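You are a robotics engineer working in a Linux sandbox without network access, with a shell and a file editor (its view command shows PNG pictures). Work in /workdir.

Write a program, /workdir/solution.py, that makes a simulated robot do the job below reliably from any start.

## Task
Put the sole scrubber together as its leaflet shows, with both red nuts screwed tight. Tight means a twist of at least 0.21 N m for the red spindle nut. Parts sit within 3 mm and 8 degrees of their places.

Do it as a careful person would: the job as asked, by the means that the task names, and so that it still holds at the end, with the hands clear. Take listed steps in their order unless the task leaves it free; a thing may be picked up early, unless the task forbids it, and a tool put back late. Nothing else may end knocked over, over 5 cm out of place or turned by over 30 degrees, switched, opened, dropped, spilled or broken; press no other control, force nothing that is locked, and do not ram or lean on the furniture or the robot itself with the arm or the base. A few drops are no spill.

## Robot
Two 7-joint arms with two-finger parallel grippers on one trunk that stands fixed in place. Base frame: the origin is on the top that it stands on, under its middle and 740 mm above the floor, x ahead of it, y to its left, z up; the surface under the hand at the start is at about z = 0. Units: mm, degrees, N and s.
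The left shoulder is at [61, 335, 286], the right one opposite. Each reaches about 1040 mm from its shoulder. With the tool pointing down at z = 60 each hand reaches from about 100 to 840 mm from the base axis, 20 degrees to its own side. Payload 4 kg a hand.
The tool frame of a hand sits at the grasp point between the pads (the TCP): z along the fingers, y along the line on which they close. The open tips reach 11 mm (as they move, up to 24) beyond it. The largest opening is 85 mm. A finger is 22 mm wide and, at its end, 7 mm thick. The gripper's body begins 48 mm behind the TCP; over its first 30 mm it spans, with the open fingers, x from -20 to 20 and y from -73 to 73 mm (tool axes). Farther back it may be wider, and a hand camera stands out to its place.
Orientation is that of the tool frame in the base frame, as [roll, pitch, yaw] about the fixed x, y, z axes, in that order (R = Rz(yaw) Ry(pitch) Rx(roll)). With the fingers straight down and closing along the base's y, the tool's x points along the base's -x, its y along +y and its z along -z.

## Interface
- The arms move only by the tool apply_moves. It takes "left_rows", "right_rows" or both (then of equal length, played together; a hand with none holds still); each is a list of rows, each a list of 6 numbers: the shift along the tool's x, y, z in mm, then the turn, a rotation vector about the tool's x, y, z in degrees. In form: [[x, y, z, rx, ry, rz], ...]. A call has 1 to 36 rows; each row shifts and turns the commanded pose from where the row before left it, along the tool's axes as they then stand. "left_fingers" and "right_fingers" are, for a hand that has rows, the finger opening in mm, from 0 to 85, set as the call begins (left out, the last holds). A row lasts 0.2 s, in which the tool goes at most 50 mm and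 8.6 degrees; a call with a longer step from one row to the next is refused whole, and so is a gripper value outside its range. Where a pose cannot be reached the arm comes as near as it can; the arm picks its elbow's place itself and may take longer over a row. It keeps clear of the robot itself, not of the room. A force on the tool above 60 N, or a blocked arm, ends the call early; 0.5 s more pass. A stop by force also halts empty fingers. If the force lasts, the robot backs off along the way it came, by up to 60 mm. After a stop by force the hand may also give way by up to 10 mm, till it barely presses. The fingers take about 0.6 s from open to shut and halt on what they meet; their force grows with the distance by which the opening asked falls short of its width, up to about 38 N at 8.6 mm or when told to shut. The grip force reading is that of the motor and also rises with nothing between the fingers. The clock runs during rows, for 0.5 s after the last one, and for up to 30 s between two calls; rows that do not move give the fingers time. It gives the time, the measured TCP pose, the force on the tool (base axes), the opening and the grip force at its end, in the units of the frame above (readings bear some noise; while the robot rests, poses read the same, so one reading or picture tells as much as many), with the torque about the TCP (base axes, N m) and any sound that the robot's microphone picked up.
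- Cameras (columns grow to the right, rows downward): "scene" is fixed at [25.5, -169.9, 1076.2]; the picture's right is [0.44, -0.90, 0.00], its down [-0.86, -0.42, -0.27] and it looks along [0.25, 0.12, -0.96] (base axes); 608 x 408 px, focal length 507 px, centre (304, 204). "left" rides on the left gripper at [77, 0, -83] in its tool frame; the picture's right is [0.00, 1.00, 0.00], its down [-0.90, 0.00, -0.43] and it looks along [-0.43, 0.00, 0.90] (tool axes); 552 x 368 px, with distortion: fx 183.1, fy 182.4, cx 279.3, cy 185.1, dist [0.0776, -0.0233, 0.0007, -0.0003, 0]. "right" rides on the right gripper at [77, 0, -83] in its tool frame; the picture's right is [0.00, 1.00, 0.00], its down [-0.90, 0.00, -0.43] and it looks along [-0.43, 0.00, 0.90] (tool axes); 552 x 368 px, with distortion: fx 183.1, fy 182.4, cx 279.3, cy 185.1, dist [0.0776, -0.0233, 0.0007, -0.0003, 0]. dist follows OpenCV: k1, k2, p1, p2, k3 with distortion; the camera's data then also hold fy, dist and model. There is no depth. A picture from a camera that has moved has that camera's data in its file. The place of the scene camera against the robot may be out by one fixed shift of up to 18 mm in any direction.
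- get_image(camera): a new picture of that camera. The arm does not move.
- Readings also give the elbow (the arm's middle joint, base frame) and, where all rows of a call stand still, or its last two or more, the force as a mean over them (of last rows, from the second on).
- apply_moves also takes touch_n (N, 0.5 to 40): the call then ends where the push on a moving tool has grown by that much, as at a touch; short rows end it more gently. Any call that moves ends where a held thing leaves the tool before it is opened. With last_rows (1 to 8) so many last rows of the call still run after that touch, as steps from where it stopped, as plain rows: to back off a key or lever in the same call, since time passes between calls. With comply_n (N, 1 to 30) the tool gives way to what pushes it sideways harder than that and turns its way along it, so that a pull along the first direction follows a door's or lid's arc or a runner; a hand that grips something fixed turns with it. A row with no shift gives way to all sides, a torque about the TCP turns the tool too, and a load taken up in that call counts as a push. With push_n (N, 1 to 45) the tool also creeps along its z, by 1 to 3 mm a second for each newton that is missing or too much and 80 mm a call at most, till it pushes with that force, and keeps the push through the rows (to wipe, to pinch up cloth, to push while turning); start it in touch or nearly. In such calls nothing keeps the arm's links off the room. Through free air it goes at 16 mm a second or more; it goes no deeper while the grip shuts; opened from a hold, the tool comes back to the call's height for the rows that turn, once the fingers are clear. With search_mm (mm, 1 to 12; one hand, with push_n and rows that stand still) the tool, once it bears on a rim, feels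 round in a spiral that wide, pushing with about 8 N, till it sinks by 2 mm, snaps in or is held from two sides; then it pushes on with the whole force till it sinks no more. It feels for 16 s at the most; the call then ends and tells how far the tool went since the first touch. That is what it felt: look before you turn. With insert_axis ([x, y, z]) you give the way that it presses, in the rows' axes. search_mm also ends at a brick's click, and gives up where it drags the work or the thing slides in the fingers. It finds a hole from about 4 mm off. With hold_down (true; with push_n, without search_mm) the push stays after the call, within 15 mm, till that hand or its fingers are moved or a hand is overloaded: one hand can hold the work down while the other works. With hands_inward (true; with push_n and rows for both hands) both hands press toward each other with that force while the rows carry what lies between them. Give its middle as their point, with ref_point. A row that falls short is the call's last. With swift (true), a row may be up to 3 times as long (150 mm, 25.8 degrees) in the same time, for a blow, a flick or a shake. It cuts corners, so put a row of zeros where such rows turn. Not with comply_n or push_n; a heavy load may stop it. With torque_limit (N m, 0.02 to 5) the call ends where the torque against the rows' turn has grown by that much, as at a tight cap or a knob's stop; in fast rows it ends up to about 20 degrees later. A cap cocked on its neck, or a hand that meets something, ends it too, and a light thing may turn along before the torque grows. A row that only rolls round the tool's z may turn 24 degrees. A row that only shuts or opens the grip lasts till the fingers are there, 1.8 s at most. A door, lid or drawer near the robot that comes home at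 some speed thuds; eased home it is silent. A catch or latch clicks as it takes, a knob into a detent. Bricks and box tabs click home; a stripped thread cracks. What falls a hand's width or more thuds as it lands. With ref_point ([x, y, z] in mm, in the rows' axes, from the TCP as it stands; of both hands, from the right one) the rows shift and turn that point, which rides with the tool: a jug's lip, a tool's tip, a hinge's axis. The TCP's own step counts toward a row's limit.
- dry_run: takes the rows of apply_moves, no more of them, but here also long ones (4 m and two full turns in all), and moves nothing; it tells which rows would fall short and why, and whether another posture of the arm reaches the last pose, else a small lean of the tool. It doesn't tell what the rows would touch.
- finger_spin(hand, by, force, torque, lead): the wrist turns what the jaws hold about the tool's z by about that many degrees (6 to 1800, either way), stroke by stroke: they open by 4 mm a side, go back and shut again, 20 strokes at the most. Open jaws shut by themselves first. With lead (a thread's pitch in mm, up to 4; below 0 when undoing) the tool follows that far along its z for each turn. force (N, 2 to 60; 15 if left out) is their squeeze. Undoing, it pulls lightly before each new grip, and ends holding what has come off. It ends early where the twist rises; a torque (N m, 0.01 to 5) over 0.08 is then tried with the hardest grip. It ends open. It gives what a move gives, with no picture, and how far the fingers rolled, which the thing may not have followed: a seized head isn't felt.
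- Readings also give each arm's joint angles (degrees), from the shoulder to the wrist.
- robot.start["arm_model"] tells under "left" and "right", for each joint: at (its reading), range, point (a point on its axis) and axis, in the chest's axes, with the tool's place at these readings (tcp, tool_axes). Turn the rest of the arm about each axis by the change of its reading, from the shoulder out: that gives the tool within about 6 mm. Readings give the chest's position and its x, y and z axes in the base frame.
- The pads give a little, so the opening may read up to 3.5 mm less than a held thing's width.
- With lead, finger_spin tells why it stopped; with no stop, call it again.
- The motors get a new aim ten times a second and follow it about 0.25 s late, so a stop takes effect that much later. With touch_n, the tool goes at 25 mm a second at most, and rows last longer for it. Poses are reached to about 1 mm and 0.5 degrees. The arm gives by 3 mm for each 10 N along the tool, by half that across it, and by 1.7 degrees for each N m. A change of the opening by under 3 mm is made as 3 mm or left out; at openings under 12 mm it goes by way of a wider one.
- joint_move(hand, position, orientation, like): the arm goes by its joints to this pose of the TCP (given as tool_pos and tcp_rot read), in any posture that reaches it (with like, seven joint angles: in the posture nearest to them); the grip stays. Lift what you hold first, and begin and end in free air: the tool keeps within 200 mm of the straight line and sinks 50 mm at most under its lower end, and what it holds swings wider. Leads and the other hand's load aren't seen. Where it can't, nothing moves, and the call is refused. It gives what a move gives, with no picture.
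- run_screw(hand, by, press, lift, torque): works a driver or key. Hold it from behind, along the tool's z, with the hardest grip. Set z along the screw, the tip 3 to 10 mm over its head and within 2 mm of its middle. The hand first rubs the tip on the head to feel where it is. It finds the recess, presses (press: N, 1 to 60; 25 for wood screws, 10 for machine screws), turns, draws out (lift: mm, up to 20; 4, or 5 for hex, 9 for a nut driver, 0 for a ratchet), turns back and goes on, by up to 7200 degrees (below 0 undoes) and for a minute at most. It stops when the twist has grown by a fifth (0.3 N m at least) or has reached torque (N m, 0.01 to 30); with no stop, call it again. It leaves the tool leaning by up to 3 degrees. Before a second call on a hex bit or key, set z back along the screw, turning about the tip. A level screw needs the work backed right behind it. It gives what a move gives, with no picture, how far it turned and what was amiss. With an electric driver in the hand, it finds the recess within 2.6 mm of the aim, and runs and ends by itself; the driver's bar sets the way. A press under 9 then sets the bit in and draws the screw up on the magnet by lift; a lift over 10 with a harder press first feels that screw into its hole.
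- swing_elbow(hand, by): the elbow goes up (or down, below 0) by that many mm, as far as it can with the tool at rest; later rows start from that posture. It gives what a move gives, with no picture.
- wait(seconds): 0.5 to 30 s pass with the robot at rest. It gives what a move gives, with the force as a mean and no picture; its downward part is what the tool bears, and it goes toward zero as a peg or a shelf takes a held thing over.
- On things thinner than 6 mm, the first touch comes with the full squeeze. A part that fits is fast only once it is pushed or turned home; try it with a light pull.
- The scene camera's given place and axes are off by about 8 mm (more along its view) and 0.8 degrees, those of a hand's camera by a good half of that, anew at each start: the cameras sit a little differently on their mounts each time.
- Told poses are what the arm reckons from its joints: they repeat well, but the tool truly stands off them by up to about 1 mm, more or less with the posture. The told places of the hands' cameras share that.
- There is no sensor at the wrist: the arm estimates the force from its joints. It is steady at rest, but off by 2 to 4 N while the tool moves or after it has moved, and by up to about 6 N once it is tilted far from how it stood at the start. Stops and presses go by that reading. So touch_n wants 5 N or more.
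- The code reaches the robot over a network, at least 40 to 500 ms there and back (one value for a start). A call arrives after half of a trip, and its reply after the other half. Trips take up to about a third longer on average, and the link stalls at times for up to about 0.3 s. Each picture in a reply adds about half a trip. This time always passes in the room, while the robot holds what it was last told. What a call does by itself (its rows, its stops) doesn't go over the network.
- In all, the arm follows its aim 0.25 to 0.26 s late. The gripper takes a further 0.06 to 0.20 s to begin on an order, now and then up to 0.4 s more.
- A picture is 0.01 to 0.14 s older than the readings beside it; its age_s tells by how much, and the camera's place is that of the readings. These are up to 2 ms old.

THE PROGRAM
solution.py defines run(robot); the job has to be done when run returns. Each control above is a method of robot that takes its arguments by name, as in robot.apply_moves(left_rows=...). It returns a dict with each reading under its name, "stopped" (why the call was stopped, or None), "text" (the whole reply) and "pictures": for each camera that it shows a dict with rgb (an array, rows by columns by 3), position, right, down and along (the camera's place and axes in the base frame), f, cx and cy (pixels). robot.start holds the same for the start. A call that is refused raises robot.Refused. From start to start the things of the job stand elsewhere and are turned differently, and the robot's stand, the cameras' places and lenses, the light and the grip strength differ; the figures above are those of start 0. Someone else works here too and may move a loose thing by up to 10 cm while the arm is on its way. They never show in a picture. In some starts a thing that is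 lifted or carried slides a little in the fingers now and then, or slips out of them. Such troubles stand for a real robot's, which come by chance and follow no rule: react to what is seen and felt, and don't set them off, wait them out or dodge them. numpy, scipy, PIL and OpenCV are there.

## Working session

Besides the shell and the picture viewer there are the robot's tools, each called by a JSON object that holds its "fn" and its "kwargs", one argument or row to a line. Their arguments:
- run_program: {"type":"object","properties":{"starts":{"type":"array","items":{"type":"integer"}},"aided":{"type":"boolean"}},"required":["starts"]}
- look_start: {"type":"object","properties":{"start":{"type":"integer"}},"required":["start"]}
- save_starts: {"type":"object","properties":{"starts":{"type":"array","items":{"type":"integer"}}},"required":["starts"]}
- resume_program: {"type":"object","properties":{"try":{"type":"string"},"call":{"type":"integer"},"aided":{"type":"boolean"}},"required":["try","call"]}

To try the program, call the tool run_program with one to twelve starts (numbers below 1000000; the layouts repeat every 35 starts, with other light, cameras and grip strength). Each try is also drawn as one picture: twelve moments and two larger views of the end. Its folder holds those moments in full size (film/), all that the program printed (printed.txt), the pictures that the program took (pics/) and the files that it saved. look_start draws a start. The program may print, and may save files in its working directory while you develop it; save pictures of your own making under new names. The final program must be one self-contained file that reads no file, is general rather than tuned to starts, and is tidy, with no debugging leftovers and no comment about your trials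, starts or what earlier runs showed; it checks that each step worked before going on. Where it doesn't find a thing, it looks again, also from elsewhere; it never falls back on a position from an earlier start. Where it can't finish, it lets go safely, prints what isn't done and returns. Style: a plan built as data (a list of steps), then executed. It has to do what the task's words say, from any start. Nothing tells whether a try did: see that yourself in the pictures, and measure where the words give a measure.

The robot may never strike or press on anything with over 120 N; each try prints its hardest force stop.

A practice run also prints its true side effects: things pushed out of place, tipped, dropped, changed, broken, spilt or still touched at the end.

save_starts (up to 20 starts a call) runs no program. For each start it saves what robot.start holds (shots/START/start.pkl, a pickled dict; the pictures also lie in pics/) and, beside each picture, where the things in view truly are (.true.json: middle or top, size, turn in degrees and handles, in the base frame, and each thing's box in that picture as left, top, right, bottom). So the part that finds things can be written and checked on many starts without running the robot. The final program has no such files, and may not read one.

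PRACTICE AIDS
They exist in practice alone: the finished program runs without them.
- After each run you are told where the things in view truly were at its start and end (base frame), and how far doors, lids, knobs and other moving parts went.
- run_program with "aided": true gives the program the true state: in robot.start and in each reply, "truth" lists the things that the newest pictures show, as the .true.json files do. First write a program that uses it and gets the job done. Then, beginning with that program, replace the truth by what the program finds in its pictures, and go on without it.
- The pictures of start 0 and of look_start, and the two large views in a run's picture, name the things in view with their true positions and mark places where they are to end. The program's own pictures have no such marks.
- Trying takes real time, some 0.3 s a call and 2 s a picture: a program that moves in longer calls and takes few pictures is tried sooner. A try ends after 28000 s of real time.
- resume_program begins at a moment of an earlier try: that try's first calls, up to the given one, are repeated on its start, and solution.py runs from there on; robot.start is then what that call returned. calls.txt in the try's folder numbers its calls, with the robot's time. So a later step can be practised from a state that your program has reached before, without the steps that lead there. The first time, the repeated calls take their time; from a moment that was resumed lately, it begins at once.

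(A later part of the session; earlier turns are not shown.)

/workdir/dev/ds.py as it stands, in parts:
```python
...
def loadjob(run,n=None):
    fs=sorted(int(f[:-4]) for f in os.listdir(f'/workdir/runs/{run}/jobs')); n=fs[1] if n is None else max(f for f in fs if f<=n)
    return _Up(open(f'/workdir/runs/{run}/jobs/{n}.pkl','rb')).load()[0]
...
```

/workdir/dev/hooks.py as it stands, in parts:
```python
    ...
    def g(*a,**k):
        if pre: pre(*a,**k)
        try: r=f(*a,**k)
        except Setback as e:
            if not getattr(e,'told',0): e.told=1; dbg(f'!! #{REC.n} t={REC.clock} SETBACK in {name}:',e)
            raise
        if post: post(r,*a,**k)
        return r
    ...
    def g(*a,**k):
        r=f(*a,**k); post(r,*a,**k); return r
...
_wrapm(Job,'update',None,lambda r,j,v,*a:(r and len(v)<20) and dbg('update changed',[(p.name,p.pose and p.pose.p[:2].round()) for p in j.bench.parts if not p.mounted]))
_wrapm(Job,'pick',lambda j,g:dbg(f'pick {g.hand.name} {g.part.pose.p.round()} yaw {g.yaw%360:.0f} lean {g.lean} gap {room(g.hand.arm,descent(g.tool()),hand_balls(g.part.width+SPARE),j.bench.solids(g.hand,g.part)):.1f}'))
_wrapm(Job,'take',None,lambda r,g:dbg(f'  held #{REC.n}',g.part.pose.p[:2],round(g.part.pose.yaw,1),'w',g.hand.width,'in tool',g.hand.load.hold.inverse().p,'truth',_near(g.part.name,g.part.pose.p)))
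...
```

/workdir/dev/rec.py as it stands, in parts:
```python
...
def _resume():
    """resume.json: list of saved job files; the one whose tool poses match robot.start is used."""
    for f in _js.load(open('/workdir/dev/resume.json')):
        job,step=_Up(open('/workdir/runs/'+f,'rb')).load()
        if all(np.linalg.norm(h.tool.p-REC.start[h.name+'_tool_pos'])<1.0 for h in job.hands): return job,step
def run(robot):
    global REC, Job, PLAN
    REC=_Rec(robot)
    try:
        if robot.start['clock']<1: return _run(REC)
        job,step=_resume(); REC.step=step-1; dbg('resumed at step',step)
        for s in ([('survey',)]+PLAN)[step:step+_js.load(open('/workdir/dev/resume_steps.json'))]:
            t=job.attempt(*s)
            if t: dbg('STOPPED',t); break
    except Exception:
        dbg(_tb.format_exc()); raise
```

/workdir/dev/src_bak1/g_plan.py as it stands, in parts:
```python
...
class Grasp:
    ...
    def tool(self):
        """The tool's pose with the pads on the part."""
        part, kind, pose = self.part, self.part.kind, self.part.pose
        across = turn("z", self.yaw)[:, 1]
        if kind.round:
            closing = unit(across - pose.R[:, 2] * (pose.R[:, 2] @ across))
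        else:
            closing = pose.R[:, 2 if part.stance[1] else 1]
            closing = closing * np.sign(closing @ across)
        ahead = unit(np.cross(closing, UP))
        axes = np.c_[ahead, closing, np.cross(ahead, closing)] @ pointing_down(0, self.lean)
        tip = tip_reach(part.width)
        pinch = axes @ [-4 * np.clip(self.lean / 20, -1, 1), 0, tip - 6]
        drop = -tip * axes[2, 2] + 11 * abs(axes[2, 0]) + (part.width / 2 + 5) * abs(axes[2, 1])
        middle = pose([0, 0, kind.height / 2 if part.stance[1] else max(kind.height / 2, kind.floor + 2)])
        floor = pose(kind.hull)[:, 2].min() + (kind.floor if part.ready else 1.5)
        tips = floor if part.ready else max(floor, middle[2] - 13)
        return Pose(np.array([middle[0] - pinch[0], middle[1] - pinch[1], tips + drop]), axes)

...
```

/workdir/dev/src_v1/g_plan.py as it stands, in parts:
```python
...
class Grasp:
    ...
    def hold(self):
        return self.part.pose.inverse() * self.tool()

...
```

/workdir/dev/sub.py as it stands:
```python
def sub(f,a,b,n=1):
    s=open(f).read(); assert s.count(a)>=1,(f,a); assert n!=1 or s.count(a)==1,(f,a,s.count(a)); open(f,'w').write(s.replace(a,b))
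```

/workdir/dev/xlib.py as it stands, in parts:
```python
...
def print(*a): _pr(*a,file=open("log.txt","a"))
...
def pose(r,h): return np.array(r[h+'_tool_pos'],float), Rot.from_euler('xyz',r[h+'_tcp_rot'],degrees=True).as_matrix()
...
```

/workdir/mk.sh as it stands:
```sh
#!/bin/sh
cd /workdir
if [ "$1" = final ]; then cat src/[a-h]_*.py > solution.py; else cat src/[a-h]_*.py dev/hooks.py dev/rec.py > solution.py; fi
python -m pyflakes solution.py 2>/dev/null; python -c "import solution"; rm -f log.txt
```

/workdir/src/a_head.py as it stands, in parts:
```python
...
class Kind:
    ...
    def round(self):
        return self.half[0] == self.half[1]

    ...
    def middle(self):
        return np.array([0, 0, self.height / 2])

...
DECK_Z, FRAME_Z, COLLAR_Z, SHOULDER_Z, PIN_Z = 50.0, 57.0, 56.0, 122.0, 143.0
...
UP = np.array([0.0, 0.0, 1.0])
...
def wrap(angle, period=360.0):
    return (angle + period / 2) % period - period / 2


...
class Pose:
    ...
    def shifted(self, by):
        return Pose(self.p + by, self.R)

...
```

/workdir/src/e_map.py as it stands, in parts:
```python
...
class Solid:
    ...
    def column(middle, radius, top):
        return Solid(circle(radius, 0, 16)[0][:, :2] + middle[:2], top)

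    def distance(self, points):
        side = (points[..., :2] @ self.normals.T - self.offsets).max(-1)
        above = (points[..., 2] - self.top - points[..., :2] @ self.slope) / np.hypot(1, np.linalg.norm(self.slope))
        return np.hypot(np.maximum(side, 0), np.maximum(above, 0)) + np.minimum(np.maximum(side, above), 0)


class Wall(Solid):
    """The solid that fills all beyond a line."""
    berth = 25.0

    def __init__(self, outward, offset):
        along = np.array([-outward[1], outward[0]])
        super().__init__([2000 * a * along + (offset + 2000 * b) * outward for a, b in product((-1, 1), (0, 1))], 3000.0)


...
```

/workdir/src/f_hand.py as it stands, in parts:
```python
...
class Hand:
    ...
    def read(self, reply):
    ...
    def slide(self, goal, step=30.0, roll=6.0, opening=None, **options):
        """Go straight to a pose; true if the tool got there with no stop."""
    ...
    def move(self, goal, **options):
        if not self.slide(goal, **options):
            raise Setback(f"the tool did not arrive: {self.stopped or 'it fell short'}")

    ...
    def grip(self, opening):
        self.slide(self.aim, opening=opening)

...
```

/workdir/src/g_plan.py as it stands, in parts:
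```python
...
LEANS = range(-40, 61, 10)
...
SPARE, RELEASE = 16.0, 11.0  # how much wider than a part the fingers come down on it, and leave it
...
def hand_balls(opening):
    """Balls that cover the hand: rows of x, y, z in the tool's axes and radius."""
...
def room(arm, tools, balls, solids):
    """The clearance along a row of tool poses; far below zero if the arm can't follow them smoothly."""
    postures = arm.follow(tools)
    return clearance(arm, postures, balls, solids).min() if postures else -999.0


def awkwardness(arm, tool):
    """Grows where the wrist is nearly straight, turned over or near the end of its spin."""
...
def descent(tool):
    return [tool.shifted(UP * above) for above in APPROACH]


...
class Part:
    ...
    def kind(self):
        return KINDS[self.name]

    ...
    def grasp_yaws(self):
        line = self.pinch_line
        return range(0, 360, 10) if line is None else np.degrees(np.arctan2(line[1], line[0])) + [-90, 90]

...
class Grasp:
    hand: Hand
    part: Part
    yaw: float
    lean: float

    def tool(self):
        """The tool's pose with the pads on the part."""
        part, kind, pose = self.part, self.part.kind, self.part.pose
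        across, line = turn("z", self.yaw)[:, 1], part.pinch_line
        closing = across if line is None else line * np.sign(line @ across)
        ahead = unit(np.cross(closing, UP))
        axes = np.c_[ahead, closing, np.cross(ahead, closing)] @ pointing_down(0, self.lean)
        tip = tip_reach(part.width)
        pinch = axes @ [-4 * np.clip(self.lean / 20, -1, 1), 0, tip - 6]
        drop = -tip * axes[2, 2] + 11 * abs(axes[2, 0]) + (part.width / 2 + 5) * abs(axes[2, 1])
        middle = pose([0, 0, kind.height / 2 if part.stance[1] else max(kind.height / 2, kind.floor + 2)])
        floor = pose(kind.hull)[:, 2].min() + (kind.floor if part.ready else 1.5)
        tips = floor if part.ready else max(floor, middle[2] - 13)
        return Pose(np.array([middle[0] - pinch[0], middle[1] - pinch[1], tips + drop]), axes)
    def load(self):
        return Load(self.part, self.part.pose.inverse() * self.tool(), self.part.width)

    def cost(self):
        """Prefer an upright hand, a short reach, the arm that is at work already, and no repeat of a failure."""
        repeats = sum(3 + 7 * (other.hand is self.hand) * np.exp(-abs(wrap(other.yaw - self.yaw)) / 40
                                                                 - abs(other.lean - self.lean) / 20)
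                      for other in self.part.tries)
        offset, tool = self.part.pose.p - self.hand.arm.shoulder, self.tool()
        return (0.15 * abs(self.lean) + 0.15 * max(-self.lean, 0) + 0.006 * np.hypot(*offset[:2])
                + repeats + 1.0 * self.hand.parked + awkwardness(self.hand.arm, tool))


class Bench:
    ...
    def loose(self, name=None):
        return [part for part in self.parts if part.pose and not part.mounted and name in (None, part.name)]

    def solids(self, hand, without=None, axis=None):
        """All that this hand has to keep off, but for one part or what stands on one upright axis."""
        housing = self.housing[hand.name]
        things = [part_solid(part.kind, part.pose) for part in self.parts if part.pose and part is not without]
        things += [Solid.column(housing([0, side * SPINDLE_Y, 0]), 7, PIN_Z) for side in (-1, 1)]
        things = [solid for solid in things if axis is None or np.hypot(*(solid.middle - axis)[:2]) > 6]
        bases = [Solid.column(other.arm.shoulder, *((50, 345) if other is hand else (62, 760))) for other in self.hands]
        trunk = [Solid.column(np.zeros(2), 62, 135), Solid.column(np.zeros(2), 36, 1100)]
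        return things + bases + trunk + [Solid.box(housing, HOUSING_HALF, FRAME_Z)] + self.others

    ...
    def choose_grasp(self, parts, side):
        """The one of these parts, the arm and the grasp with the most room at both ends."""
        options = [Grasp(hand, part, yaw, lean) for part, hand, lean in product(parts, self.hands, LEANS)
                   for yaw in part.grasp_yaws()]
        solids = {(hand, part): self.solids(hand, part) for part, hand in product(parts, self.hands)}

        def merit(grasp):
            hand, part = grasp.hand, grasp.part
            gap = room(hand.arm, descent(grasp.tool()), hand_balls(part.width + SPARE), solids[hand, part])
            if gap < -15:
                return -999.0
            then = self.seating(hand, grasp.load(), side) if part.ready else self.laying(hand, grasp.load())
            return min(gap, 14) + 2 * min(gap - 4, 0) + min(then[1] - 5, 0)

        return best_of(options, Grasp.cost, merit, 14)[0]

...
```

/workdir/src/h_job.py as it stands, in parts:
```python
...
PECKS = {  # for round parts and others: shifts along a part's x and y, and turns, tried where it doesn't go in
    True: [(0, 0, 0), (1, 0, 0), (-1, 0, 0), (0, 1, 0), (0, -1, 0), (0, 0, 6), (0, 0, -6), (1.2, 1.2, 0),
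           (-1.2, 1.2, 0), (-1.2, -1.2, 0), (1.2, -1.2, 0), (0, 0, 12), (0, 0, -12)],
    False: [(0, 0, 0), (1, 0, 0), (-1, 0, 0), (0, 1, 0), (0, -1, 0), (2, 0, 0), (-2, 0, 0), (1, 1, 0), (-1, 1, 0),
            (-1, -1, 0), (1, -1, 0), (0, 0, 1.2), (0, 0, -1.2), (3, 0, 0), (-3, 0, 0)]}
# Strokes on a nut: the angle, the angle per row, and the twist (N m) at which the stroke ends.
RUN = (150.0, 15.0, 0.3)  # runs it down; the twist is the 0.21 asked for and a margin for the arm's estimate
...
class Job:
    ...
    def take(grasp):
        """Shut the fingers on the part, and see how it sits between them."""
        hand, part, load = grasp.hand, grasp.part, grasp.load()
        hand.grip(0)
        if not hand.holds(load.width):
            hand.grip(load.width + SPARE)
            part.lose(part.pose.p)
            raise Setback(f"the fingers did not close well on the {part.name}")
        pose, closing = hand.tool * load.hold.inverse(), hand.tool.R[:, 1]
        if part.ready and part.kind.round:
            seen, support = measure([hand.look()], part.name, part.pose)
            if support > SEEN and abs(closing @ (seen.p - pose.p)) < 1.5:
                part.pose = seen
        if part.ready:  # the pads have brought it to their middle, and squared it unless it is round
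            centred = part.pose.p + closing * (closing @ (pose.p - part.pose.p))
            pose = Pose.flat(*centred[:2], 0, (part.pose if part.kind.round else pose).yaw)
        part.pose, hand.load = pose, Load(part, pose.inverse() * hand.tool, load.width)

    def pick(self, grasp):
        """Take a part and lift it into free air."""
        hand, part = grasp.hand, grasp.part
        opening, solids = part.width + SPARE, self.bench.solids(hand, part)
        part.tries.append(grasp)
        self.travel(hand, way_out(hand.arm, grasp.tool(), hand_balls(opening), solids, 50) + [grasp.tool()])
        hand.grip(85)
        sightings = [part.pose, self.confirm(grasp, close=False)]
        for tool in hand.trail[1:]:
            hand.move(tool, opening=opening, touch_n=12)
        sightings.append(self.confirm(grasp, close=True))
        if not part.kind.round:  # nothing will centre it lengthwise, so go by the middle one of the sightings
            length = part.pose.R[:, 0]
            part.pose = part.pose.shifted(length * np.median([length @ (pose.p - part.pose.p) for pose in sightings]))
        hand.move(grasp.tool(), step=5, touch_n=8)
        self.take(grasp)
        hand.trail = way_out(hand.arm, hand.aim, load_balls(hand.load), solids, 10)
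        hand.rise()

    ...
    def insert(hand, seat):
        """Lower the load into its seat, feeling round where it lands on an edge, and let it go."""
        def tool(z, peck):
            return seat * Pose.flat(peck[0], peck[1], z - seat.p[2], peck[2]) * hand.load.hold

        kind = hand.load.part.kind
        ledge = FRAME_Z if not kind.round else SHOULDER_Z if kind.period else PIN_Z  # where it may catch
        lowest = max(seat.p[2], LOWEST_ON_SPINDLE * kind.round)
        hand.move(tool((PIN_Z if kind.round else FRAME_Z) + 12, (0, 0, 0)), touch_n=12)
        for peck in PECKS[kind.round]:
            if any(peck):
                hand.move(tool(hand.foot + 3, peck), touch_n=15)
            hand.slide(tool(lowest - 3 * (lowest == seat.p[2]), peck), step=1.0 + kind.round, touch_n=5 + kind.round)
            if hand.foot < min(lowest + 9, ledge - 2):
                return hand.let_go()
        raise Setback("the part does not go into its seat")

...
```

```bash
cd /workdir && cat > /tmp/p1.py <<'EOF'
exec(open('dev/sub.py').read())
sub('src/e_map.py','berth = 25.0','berth = 15.0')
sub('src/g_plan.py','Solid.column(other.arm.shoulder, *((50, 345) if other is hand else (62, 760)))','Solid.column(other.arm.shoulder, 62, 345 if other is hand else 760)')
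sub('src/g_plan.py','return range(0, 360, 10) if line is None','return range(0, 360, 5) if line is None')
sub('src/g_plan.py','''    yaw: float
    lean: float

''','''    yaw: float
    lean: float
    spare: float

    @property
    def opening(self):
        return self.part.width + self.spare

''')
sub('src/g_plan.py','''        """Prefer an upright hand, a short reach, the arm that is at work already, and no repeat of a failure."""''',
'''        """Prefer an upright and wide open hand, a short reach, the arm at work already, and no repeat of a failure."""''')
sub('src/g_plan.py','''        return (0.15 * abs(self.lean) + 0.15 * max(-self.lean, 0) + 0.006 * np.hypot(*offset[:2])
                + repeats + 1.0 * self.hand.parked + awkwardness(self.hand.arm, tool))''',
'''        return (0.15 * abs(self.lean) + 0.15 * max(-self.lean, 0) + 0.6 * (SPARE - self.spare)
                + 0.006 * np.hypot(*offset[:2]) + repeats + 1.0 * self.hand.parked + awkwardness(self.hand.arm, tool))''')
sub('src/g_plan.py','''        options = [Grasp(hand, part, yaw, lean) for part, hand, lean in product(parts, self.hands, LEANS)
                   for yaw in part.grasp_yaws()]''','''        options = [Grasp(hand, part, yaw, lean, spare)
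                   for part, hand, lean, spare in product(parts, self.hands, LEANS, (SPARE, SPARE / 2))
                   for yaw in part.grasp_yaws()]''')
sub('src/g_plan.py','hand_balls(part.width + SPARE), solids[hand, part])','hand_balls(grasp.opening), solids[hand, part])')
sub('src/h_job.py','''            hand.grip(load.width + SPARE)
''','''            hand.grip(grasp.opening)
''')
sub('src/h_job.py','''        opening, solids = part.width + SPARE, self.bench.solids(hand, part)
        part.tries.append(grasp)
''','''        opening, solids = grasp.opening, self.bench.solids(hand, part)
        part.tries.append(grasp)
        hand.grip(opening)
''')
sub('src/h_job.py','''        hand.move(tool((PIN_Z if kind.round else FRAME_Z) + 12, (0, 0, 0)), touch_n=12)
        for peck in PECKS[kind.round]:
            if any(peck):
                hand.move(tool(hand.foot + 3, peck), touch_n=15)
''','''        if kind.round:
            hand.move(tool(PIN_Z + 12, (0, 0, 0)), touch_n=12)
        else:  # setting it on the frame's rim levels it, and tells how far it has slid down in the fingers
            hand.move(tool(FRAME_Z + 16, BESIDE_SLOT), touch_n=12)
            hand.slide(tool(FRAME_Z - 5, BESIDE_SLOT), step=1.5, touch_n=9)
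            hand.load.hold = hand.load.hold.shifted(UP * max(hand.foot - FRAME_Z, 0))
        for peck in PECKS[kind.round]:
            hand.move(tool(hand.foot + 3, peck), touch_n=15)
''')
sub('src/h_job.py','''# Strokes on a nut''','''BESIDE_SLOT = (0, 3, 0)
# Strokes on a nut''')
sub('dev/hooks.py','lean {g.lean} gap {room(g.hand.arm,descent(g.tool()),hand_balls(g.part.width+SPARE)','lean {g.lean} spare {g.spare} gap {room(g.hand.arm,descent(g.tool()),hand_balls(g.opening)')
EOF
python /tmp/p1.py && ./mk.sh && cat > /tmp/t1.py <<'EOF'
exec(open('/workdir/dev/ds.py').read())
job=loadjob('031_start8',712); b=job.bench
for h in job.hands: h.arm.shunned=[]
for p in b.loose('nut'): p.tries=[]; print(p.pose.p)
t=time.time(); g=b.choose_grasp(b.loose('nut'),1); print(time.time()-t,g.hand.name,g.yaw,g.lean,g.spare,room(g.hand.arm,descent(g.tool()),hand_balls(g.opening),b.solids(g.hand,g.part)))
for yaw in range(110,170,5):
    print(yaw,[[round(room(g.hand.arm,descent(G.tool()),hand_balls(G.opening),b.solids(g.hand,g.part))) for G in (Grasp(g.hand,g.part,yaw,lean,16),Grasp(g.hand,g.part,yaw,lean,8))] for lean in (-40,-30,-20)])
EOF
python /tmp/t1.py; grep -h "housing" runs/031_start8/printed.txt | head
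```

```text
[  80.01 -408.29    0.  ]
1.2707209587097168 right 130 -40 16.0 -0.4008457593231469
110 [[-33, -33], [-999, -999], [-999, -999]]
115 [[-26, -26], [-999, -999], [-999, -999]]
120 [[-19, -19], [-999, -999], [-999, -999]]
125 [[-10, -10], [-999, -999], [-999, -999]]
130 [[0, 0], [-999, -999], [-999, -999]]
135 [[-2, -2], [-999, -999], [-999, -999]]
140 [[-4, -4], [-999, -999], [-999, -999]]
145 [[-6, -5], [-999, -999], [-999, -999]]
150 [[-8, -7], [-999, -999], [-999, -999]]
155 [[-9, -7], [-999, -999], [-999, -999]]
160 [[-999, -999], [-999, -999], [-999, -999]]
165 [[-999, -999], [-999, -999], [-999, -999]]
```

```bash
cd /workdir && cat > /tmp/t2.py <<'EOF'
exec(open('/workdir/dev/ds.py').read())
job=loadjob('031_start8',712); b=job.bench
for h in job.hands: h.arm.shunned=[]
p=b.loose('nut')[0]; h=job.hands[0]
print(h.arm.shoulder)
for yaw in (125,130,135,140,145):
  for sp in (16,8):
    G=Grasp(h,p,yaw,-40,sp); B=hand_balls(G.opening); S=b.solids(h,p)
    out=[]
    for k,s in enumerate(S):
        g=room(h.arm,descent(G.tool()),B,[s])
        if g<12:
            d=np.array([s.distance(t(B[:,:3]))-B[:,3] for t in descent(G.tool())]); i=np.unravel_index(d.argmin(),d.shape)
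            out.append((type(s).__name__,s.middle[:2].round().tolist(),round(g,1),round(d.min(),1),int(i[0]),B[i[1]].round().tolist()))
    print(yaw,sp,out)
EOF
python /tmp/t2.py; sed -n '/#712/,$p' runs/031_start8/log.txt | cut -c1-200 | head -40
```

```text
[  59.9 -330.1  285.7]
125 16 [('Solid', [60.0, -330.0], np.float64(2.1), np.float64(2.1), 0, [-8.0, -26.0, 18.0, 4.0]), ('Wall', [0.0, -1647.0], np.float64(-10.1), np.float64(26.9), 0, [0.0, 0.0, -300.0, 47.0])]
125 8 [('Solid', [60.0, -330.0], np.float64(1.5), np.float64(1.5), 0, [-8.0, -22.0, 19.0, 4.0]), ('Wall', [0.0, -1647.0], np.float64(-10.1), np.float64(26.9), 0, [0.0, 0.0, -300.0, 47.0])]
130 16 [('Solid', [60.0, -330.0], np.float64(-0.1), np.float64(-0.1), 0, [-8.0, -26.0, 18.0, 4.0]), ('Wall', [0.0, -1647.0], np.float64(-0.4), np.float64(37.6), 0, [0.0, 0.0, -300.0, 47.0])]
130 8 [('Solid', [60.0, -330.0], np.float64(-0.4), np.float64(-0.4), 0, [-8.0, -22.0, 19.0, 4.0]), ('Wall', [0.0, -1647.0], np.float64(-0.4), np.float64(37.6), 0, [0.0, 0.0, -300.0, 47.0])]
135 16 [('Solid', [60.0, -330.0], np.float64(-2.2), np.float64(-2.2), 0, [-8.0, -26.0, 18.0, 4.0]), ('Wall', [0.0, -1647.0], np.float64(10.4), np.float64(49.5), 0, [0.0, 0.0, -300.0, 47.0])]
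135 8 [('Solid', [60.0, -330.0], np.float64(-2.1), np.float64(-2.1), 0, [-8.0, -22.0, 19.0, 4.0]), ('Wall', [0.0, -1647.0], np.float64(10.4), np.float64(49.5), 0, [0.0, 0.0, -300.0, 47.0])]
140 16 [('Solid', [60.0, -330.0], np.float64(-4.2), np.float64(-4.2), 0, [-8.0, -26.0, 18.0, 4.0])]
140 8 [('Solid', [60.0, -330.0], np.float64(-3.8), np.float64(-3.8), 0, [-8.0, -22.0, 19.0, 4.0])]
145 16 [('Solid', [60.0, -330.0], np.float64(-6.1), np.float64(-6.1), 0, [-8.0, -26.0, 18.0, 4.0])]
145 8 [('Solid', [60.0, -330.0], np.float64(-5.3), np.float64(-5.3), 0, [-8.0, -22.0, 19.0, 4.0])]
!! #712 t=1675.1 SETBACK in travel: the arm can't go down there
== #712 t=1675.1 mount nut 1
pick right [  80. -408.    0.] yaw 140 lean -40 gap 7.5
  slant [ 50.   0. 150.]
!! #714 t=1676.7 SETBACK in travel: the arm can't go down there
== #714 t=1676.7 mount nut 1
pick right [  80. -408.    0.] yaw 140 lean -40 gap 7.5
  slant [ 50.   0. 150.]
!! #716 t=1678.3 SETBACK in travel: the arm can't go down there
== #716 t=1678.3 mount nut 1
pick right [  80. -408.    0.] yaw 150 lean -40 gap 3.9
  slant [ 50.   0. 150.]
!! #718 t=1680.2 SETBACK in travel: the arm can't go down there
== #718 t=1680.2 mount nut 1
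pick right [  80. -408.    0.] yaw 140 lean -40 gap 7.5
  slant [ 50.   0. 150.]
!! #720 t=1682.2 SETBACK in travel: the arm can't go down there
== #720 t=1682.2 mount nut 1
pick right [  80. -408.    0.] yaw 150 lean -40 gap 3.9
  slant [ 50.   0. 150.]
!! #722 t=1684.1 SETBACK in travel: the arm can't go down there
== #722 t=1684.1 mount nut 1
pick right [  80. -408.    0.] yaw 140 lean -40 gap 7.5
  slant [ 50.   0. 150.]
!! #724 t=1686.1 SETBACK in travel: the arm can't go down there
== #724 t=1686.1 mount nut 1
pick right [  80. -408.    0.] yaw 150 lean -40 gap 3.9
  slant [ 50.   0. 150.]
!! #726 t=1688.0 SETBACK in travel: the arm can't go down there
== #726 t=1688.0 mount nut 1
pick right [  80. -408.    0.] yaw 140 lean -40 gap 7.5
  slant [ 50.   0. 150.]
!! #728 t=1689.9 SETBACK in travel: the arm can't go down there
== #728 t=1689.9 mount nut 1
pick right [  80. -408.    0.] yaw 150 lean -40 gap 3.9
  slant [ 50.   0. 150.]
!! #730 t=1691.9 SETBACK in travel: the arm can't go down there
== #730 t=1691.9 mount nut 1
pick right [  80. -408.    0.] yaw 140 lean -40 gap 7.5
  slant [ 50.   0. 150.]
```

```bash
cd /workdir && cat > /tmp/p2.py <<'EOF'
exec(open('dev/sub.py').read())
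sub('src/g_plan.py','Solid.column(other.arm.shoulder, 62, 345 if other is hand else 760)','Solid.column(other.arm.shoulder, *((56, 345) if other is hand else (62, 760)))')
sub('src/g_plan.py','''        repeats = sum(3 + 7 * (other.hand is self.hand) * np.exp(-abs(wrap(other.yaw - self.yaw)) / 40
                                                                 - abs(other.lean - self.lean) / 20)
                      for other in self.part.tries)
''','''        repeats = sum(3 + 7 * self.likeness(other) for other in self.part.tries)
''')
sub('src/g_plan.py','''    def cost(self):
''','''    def likeness(self, other):
        unlike = abs(wrap(other.yaw - self.yaw)) / 40 + abs(other.lean - self.lean) / 20 + abs(other.spare - self.spare) / 8
        return np.exp(-unlike) * (other.hand is self.hand)

    def cost(self):
''')
sub('dev/rec.py',"job,step=_resume(); ","job,step=_resume(); [p.tries.clear() for p in job.bench.parts]; ")
EOF
python /tmp/p2.py && ./mk.sh && python /tmp/t1.py | head -3; ls runs/031_start8/jobs runs/031_start13/jobs runs/031_start6/jobs; grep -n "mount nut 1" runs/031_start8/log.txt | head -2; grep "mount guard\|mount brush" runs/031_start{13,6,46}/log.txt
```

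```text
[  80.01 -408.29    0.  ]
1.2405667304992676 right 135 -40 16.0 3.658651532046349
110 [[-33, -33], [-999, -999], [-999, -999]]
runs/031_start13/jobs:
0.pkl
101.pkl
140.pkl
160.pkl
180.pkl
200.pkl
224.pkl
244.pkl
265.pkl
290.pkl
310.pkl
354.pkl
387.pkl
411.pkl
431.pkl
537.pkl
562.pkl
61.pkl
668.pkl
671.pkl
81.pkl

runs/031_start6/jobs:
0.pkl
107.pkl
119.pkl
147.pkl
178.pkl
261.pkl
321.pkl
323.pkl
354.pkl
374.pkl
400.pkl
425.pkl
451.pkl
471.pkl
495.pkl
519.pkl
560.pkl
590.pkl
609.pkl
61.pkl
658.pkl
689.pkl
713.pkl
81.pkl
819.pkl
849.pkl
880.pkl
986.pkl
988.pkl

runs/031_start8/jobs:
0.pkl
104.pkl
123.pkl
147.pkl
167.pkl
192.pkl
200.pkl
212.pkl
239.pkl
263.pkl
283.pkl
307.pkl
334.pkl
367.pkl
413.pkl
467.pkl
496.pkl
509.pkl
600.pkl
64.pkl
710.pkl
712.pkl
714.pkl
716.pkl
718.pkl
720.pkl
722.pkl
724.pkl
726.pkl
728.pkl
730.pkl
732.pkl
736.pkl
84.pkl
135:== #710 t=1669.3 mount nut 1
139:== #712 t=1675.1 mount nut 1
runs/031_start13/log.txt:== #101 t=222.0 mount brush 0
runs/031_start13/log.txt:== #310 t=663.5 mount guard -1
runs/031_start13/log.txt:== #364 t=761.0 mount guard -1
runs/031_start13/log.txt:== #387 t=807.4 mount guard 1
runs/031_start6/log.txt:== #107 t=236.7 mount brush 0
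runs/031_start6/log.txt:== #119 t=257.7 mount brush 0
runs/031_start6/log.txt:== #149 t=349.9 mount brush 0
runs/031_start6/log.txt:== #180 t=437.1 mount brush 0
runs/031_start6/log.txt:== #263 t=649.4 mount brush 0
runs/031_start6/log.txt:== #323 t=795.2 mount brush 0
runs/031_start6/log.txt:== #590 t=1395.7 mount guard -1
runs/031_start6/log.txt:== #609 t=1441.1 mount guard 1
runs/031_start6/log.txt:== #668 t=1561.6 mount guard 1
runs/031_start46/log.txt:== #106 t=264.3 mount brush 0
runs/031_start46/log.txt:== #356 t=852.5 mount guard -1
runs/031_start46/log.txt:== #376 t=905.6 mount guard 1
```

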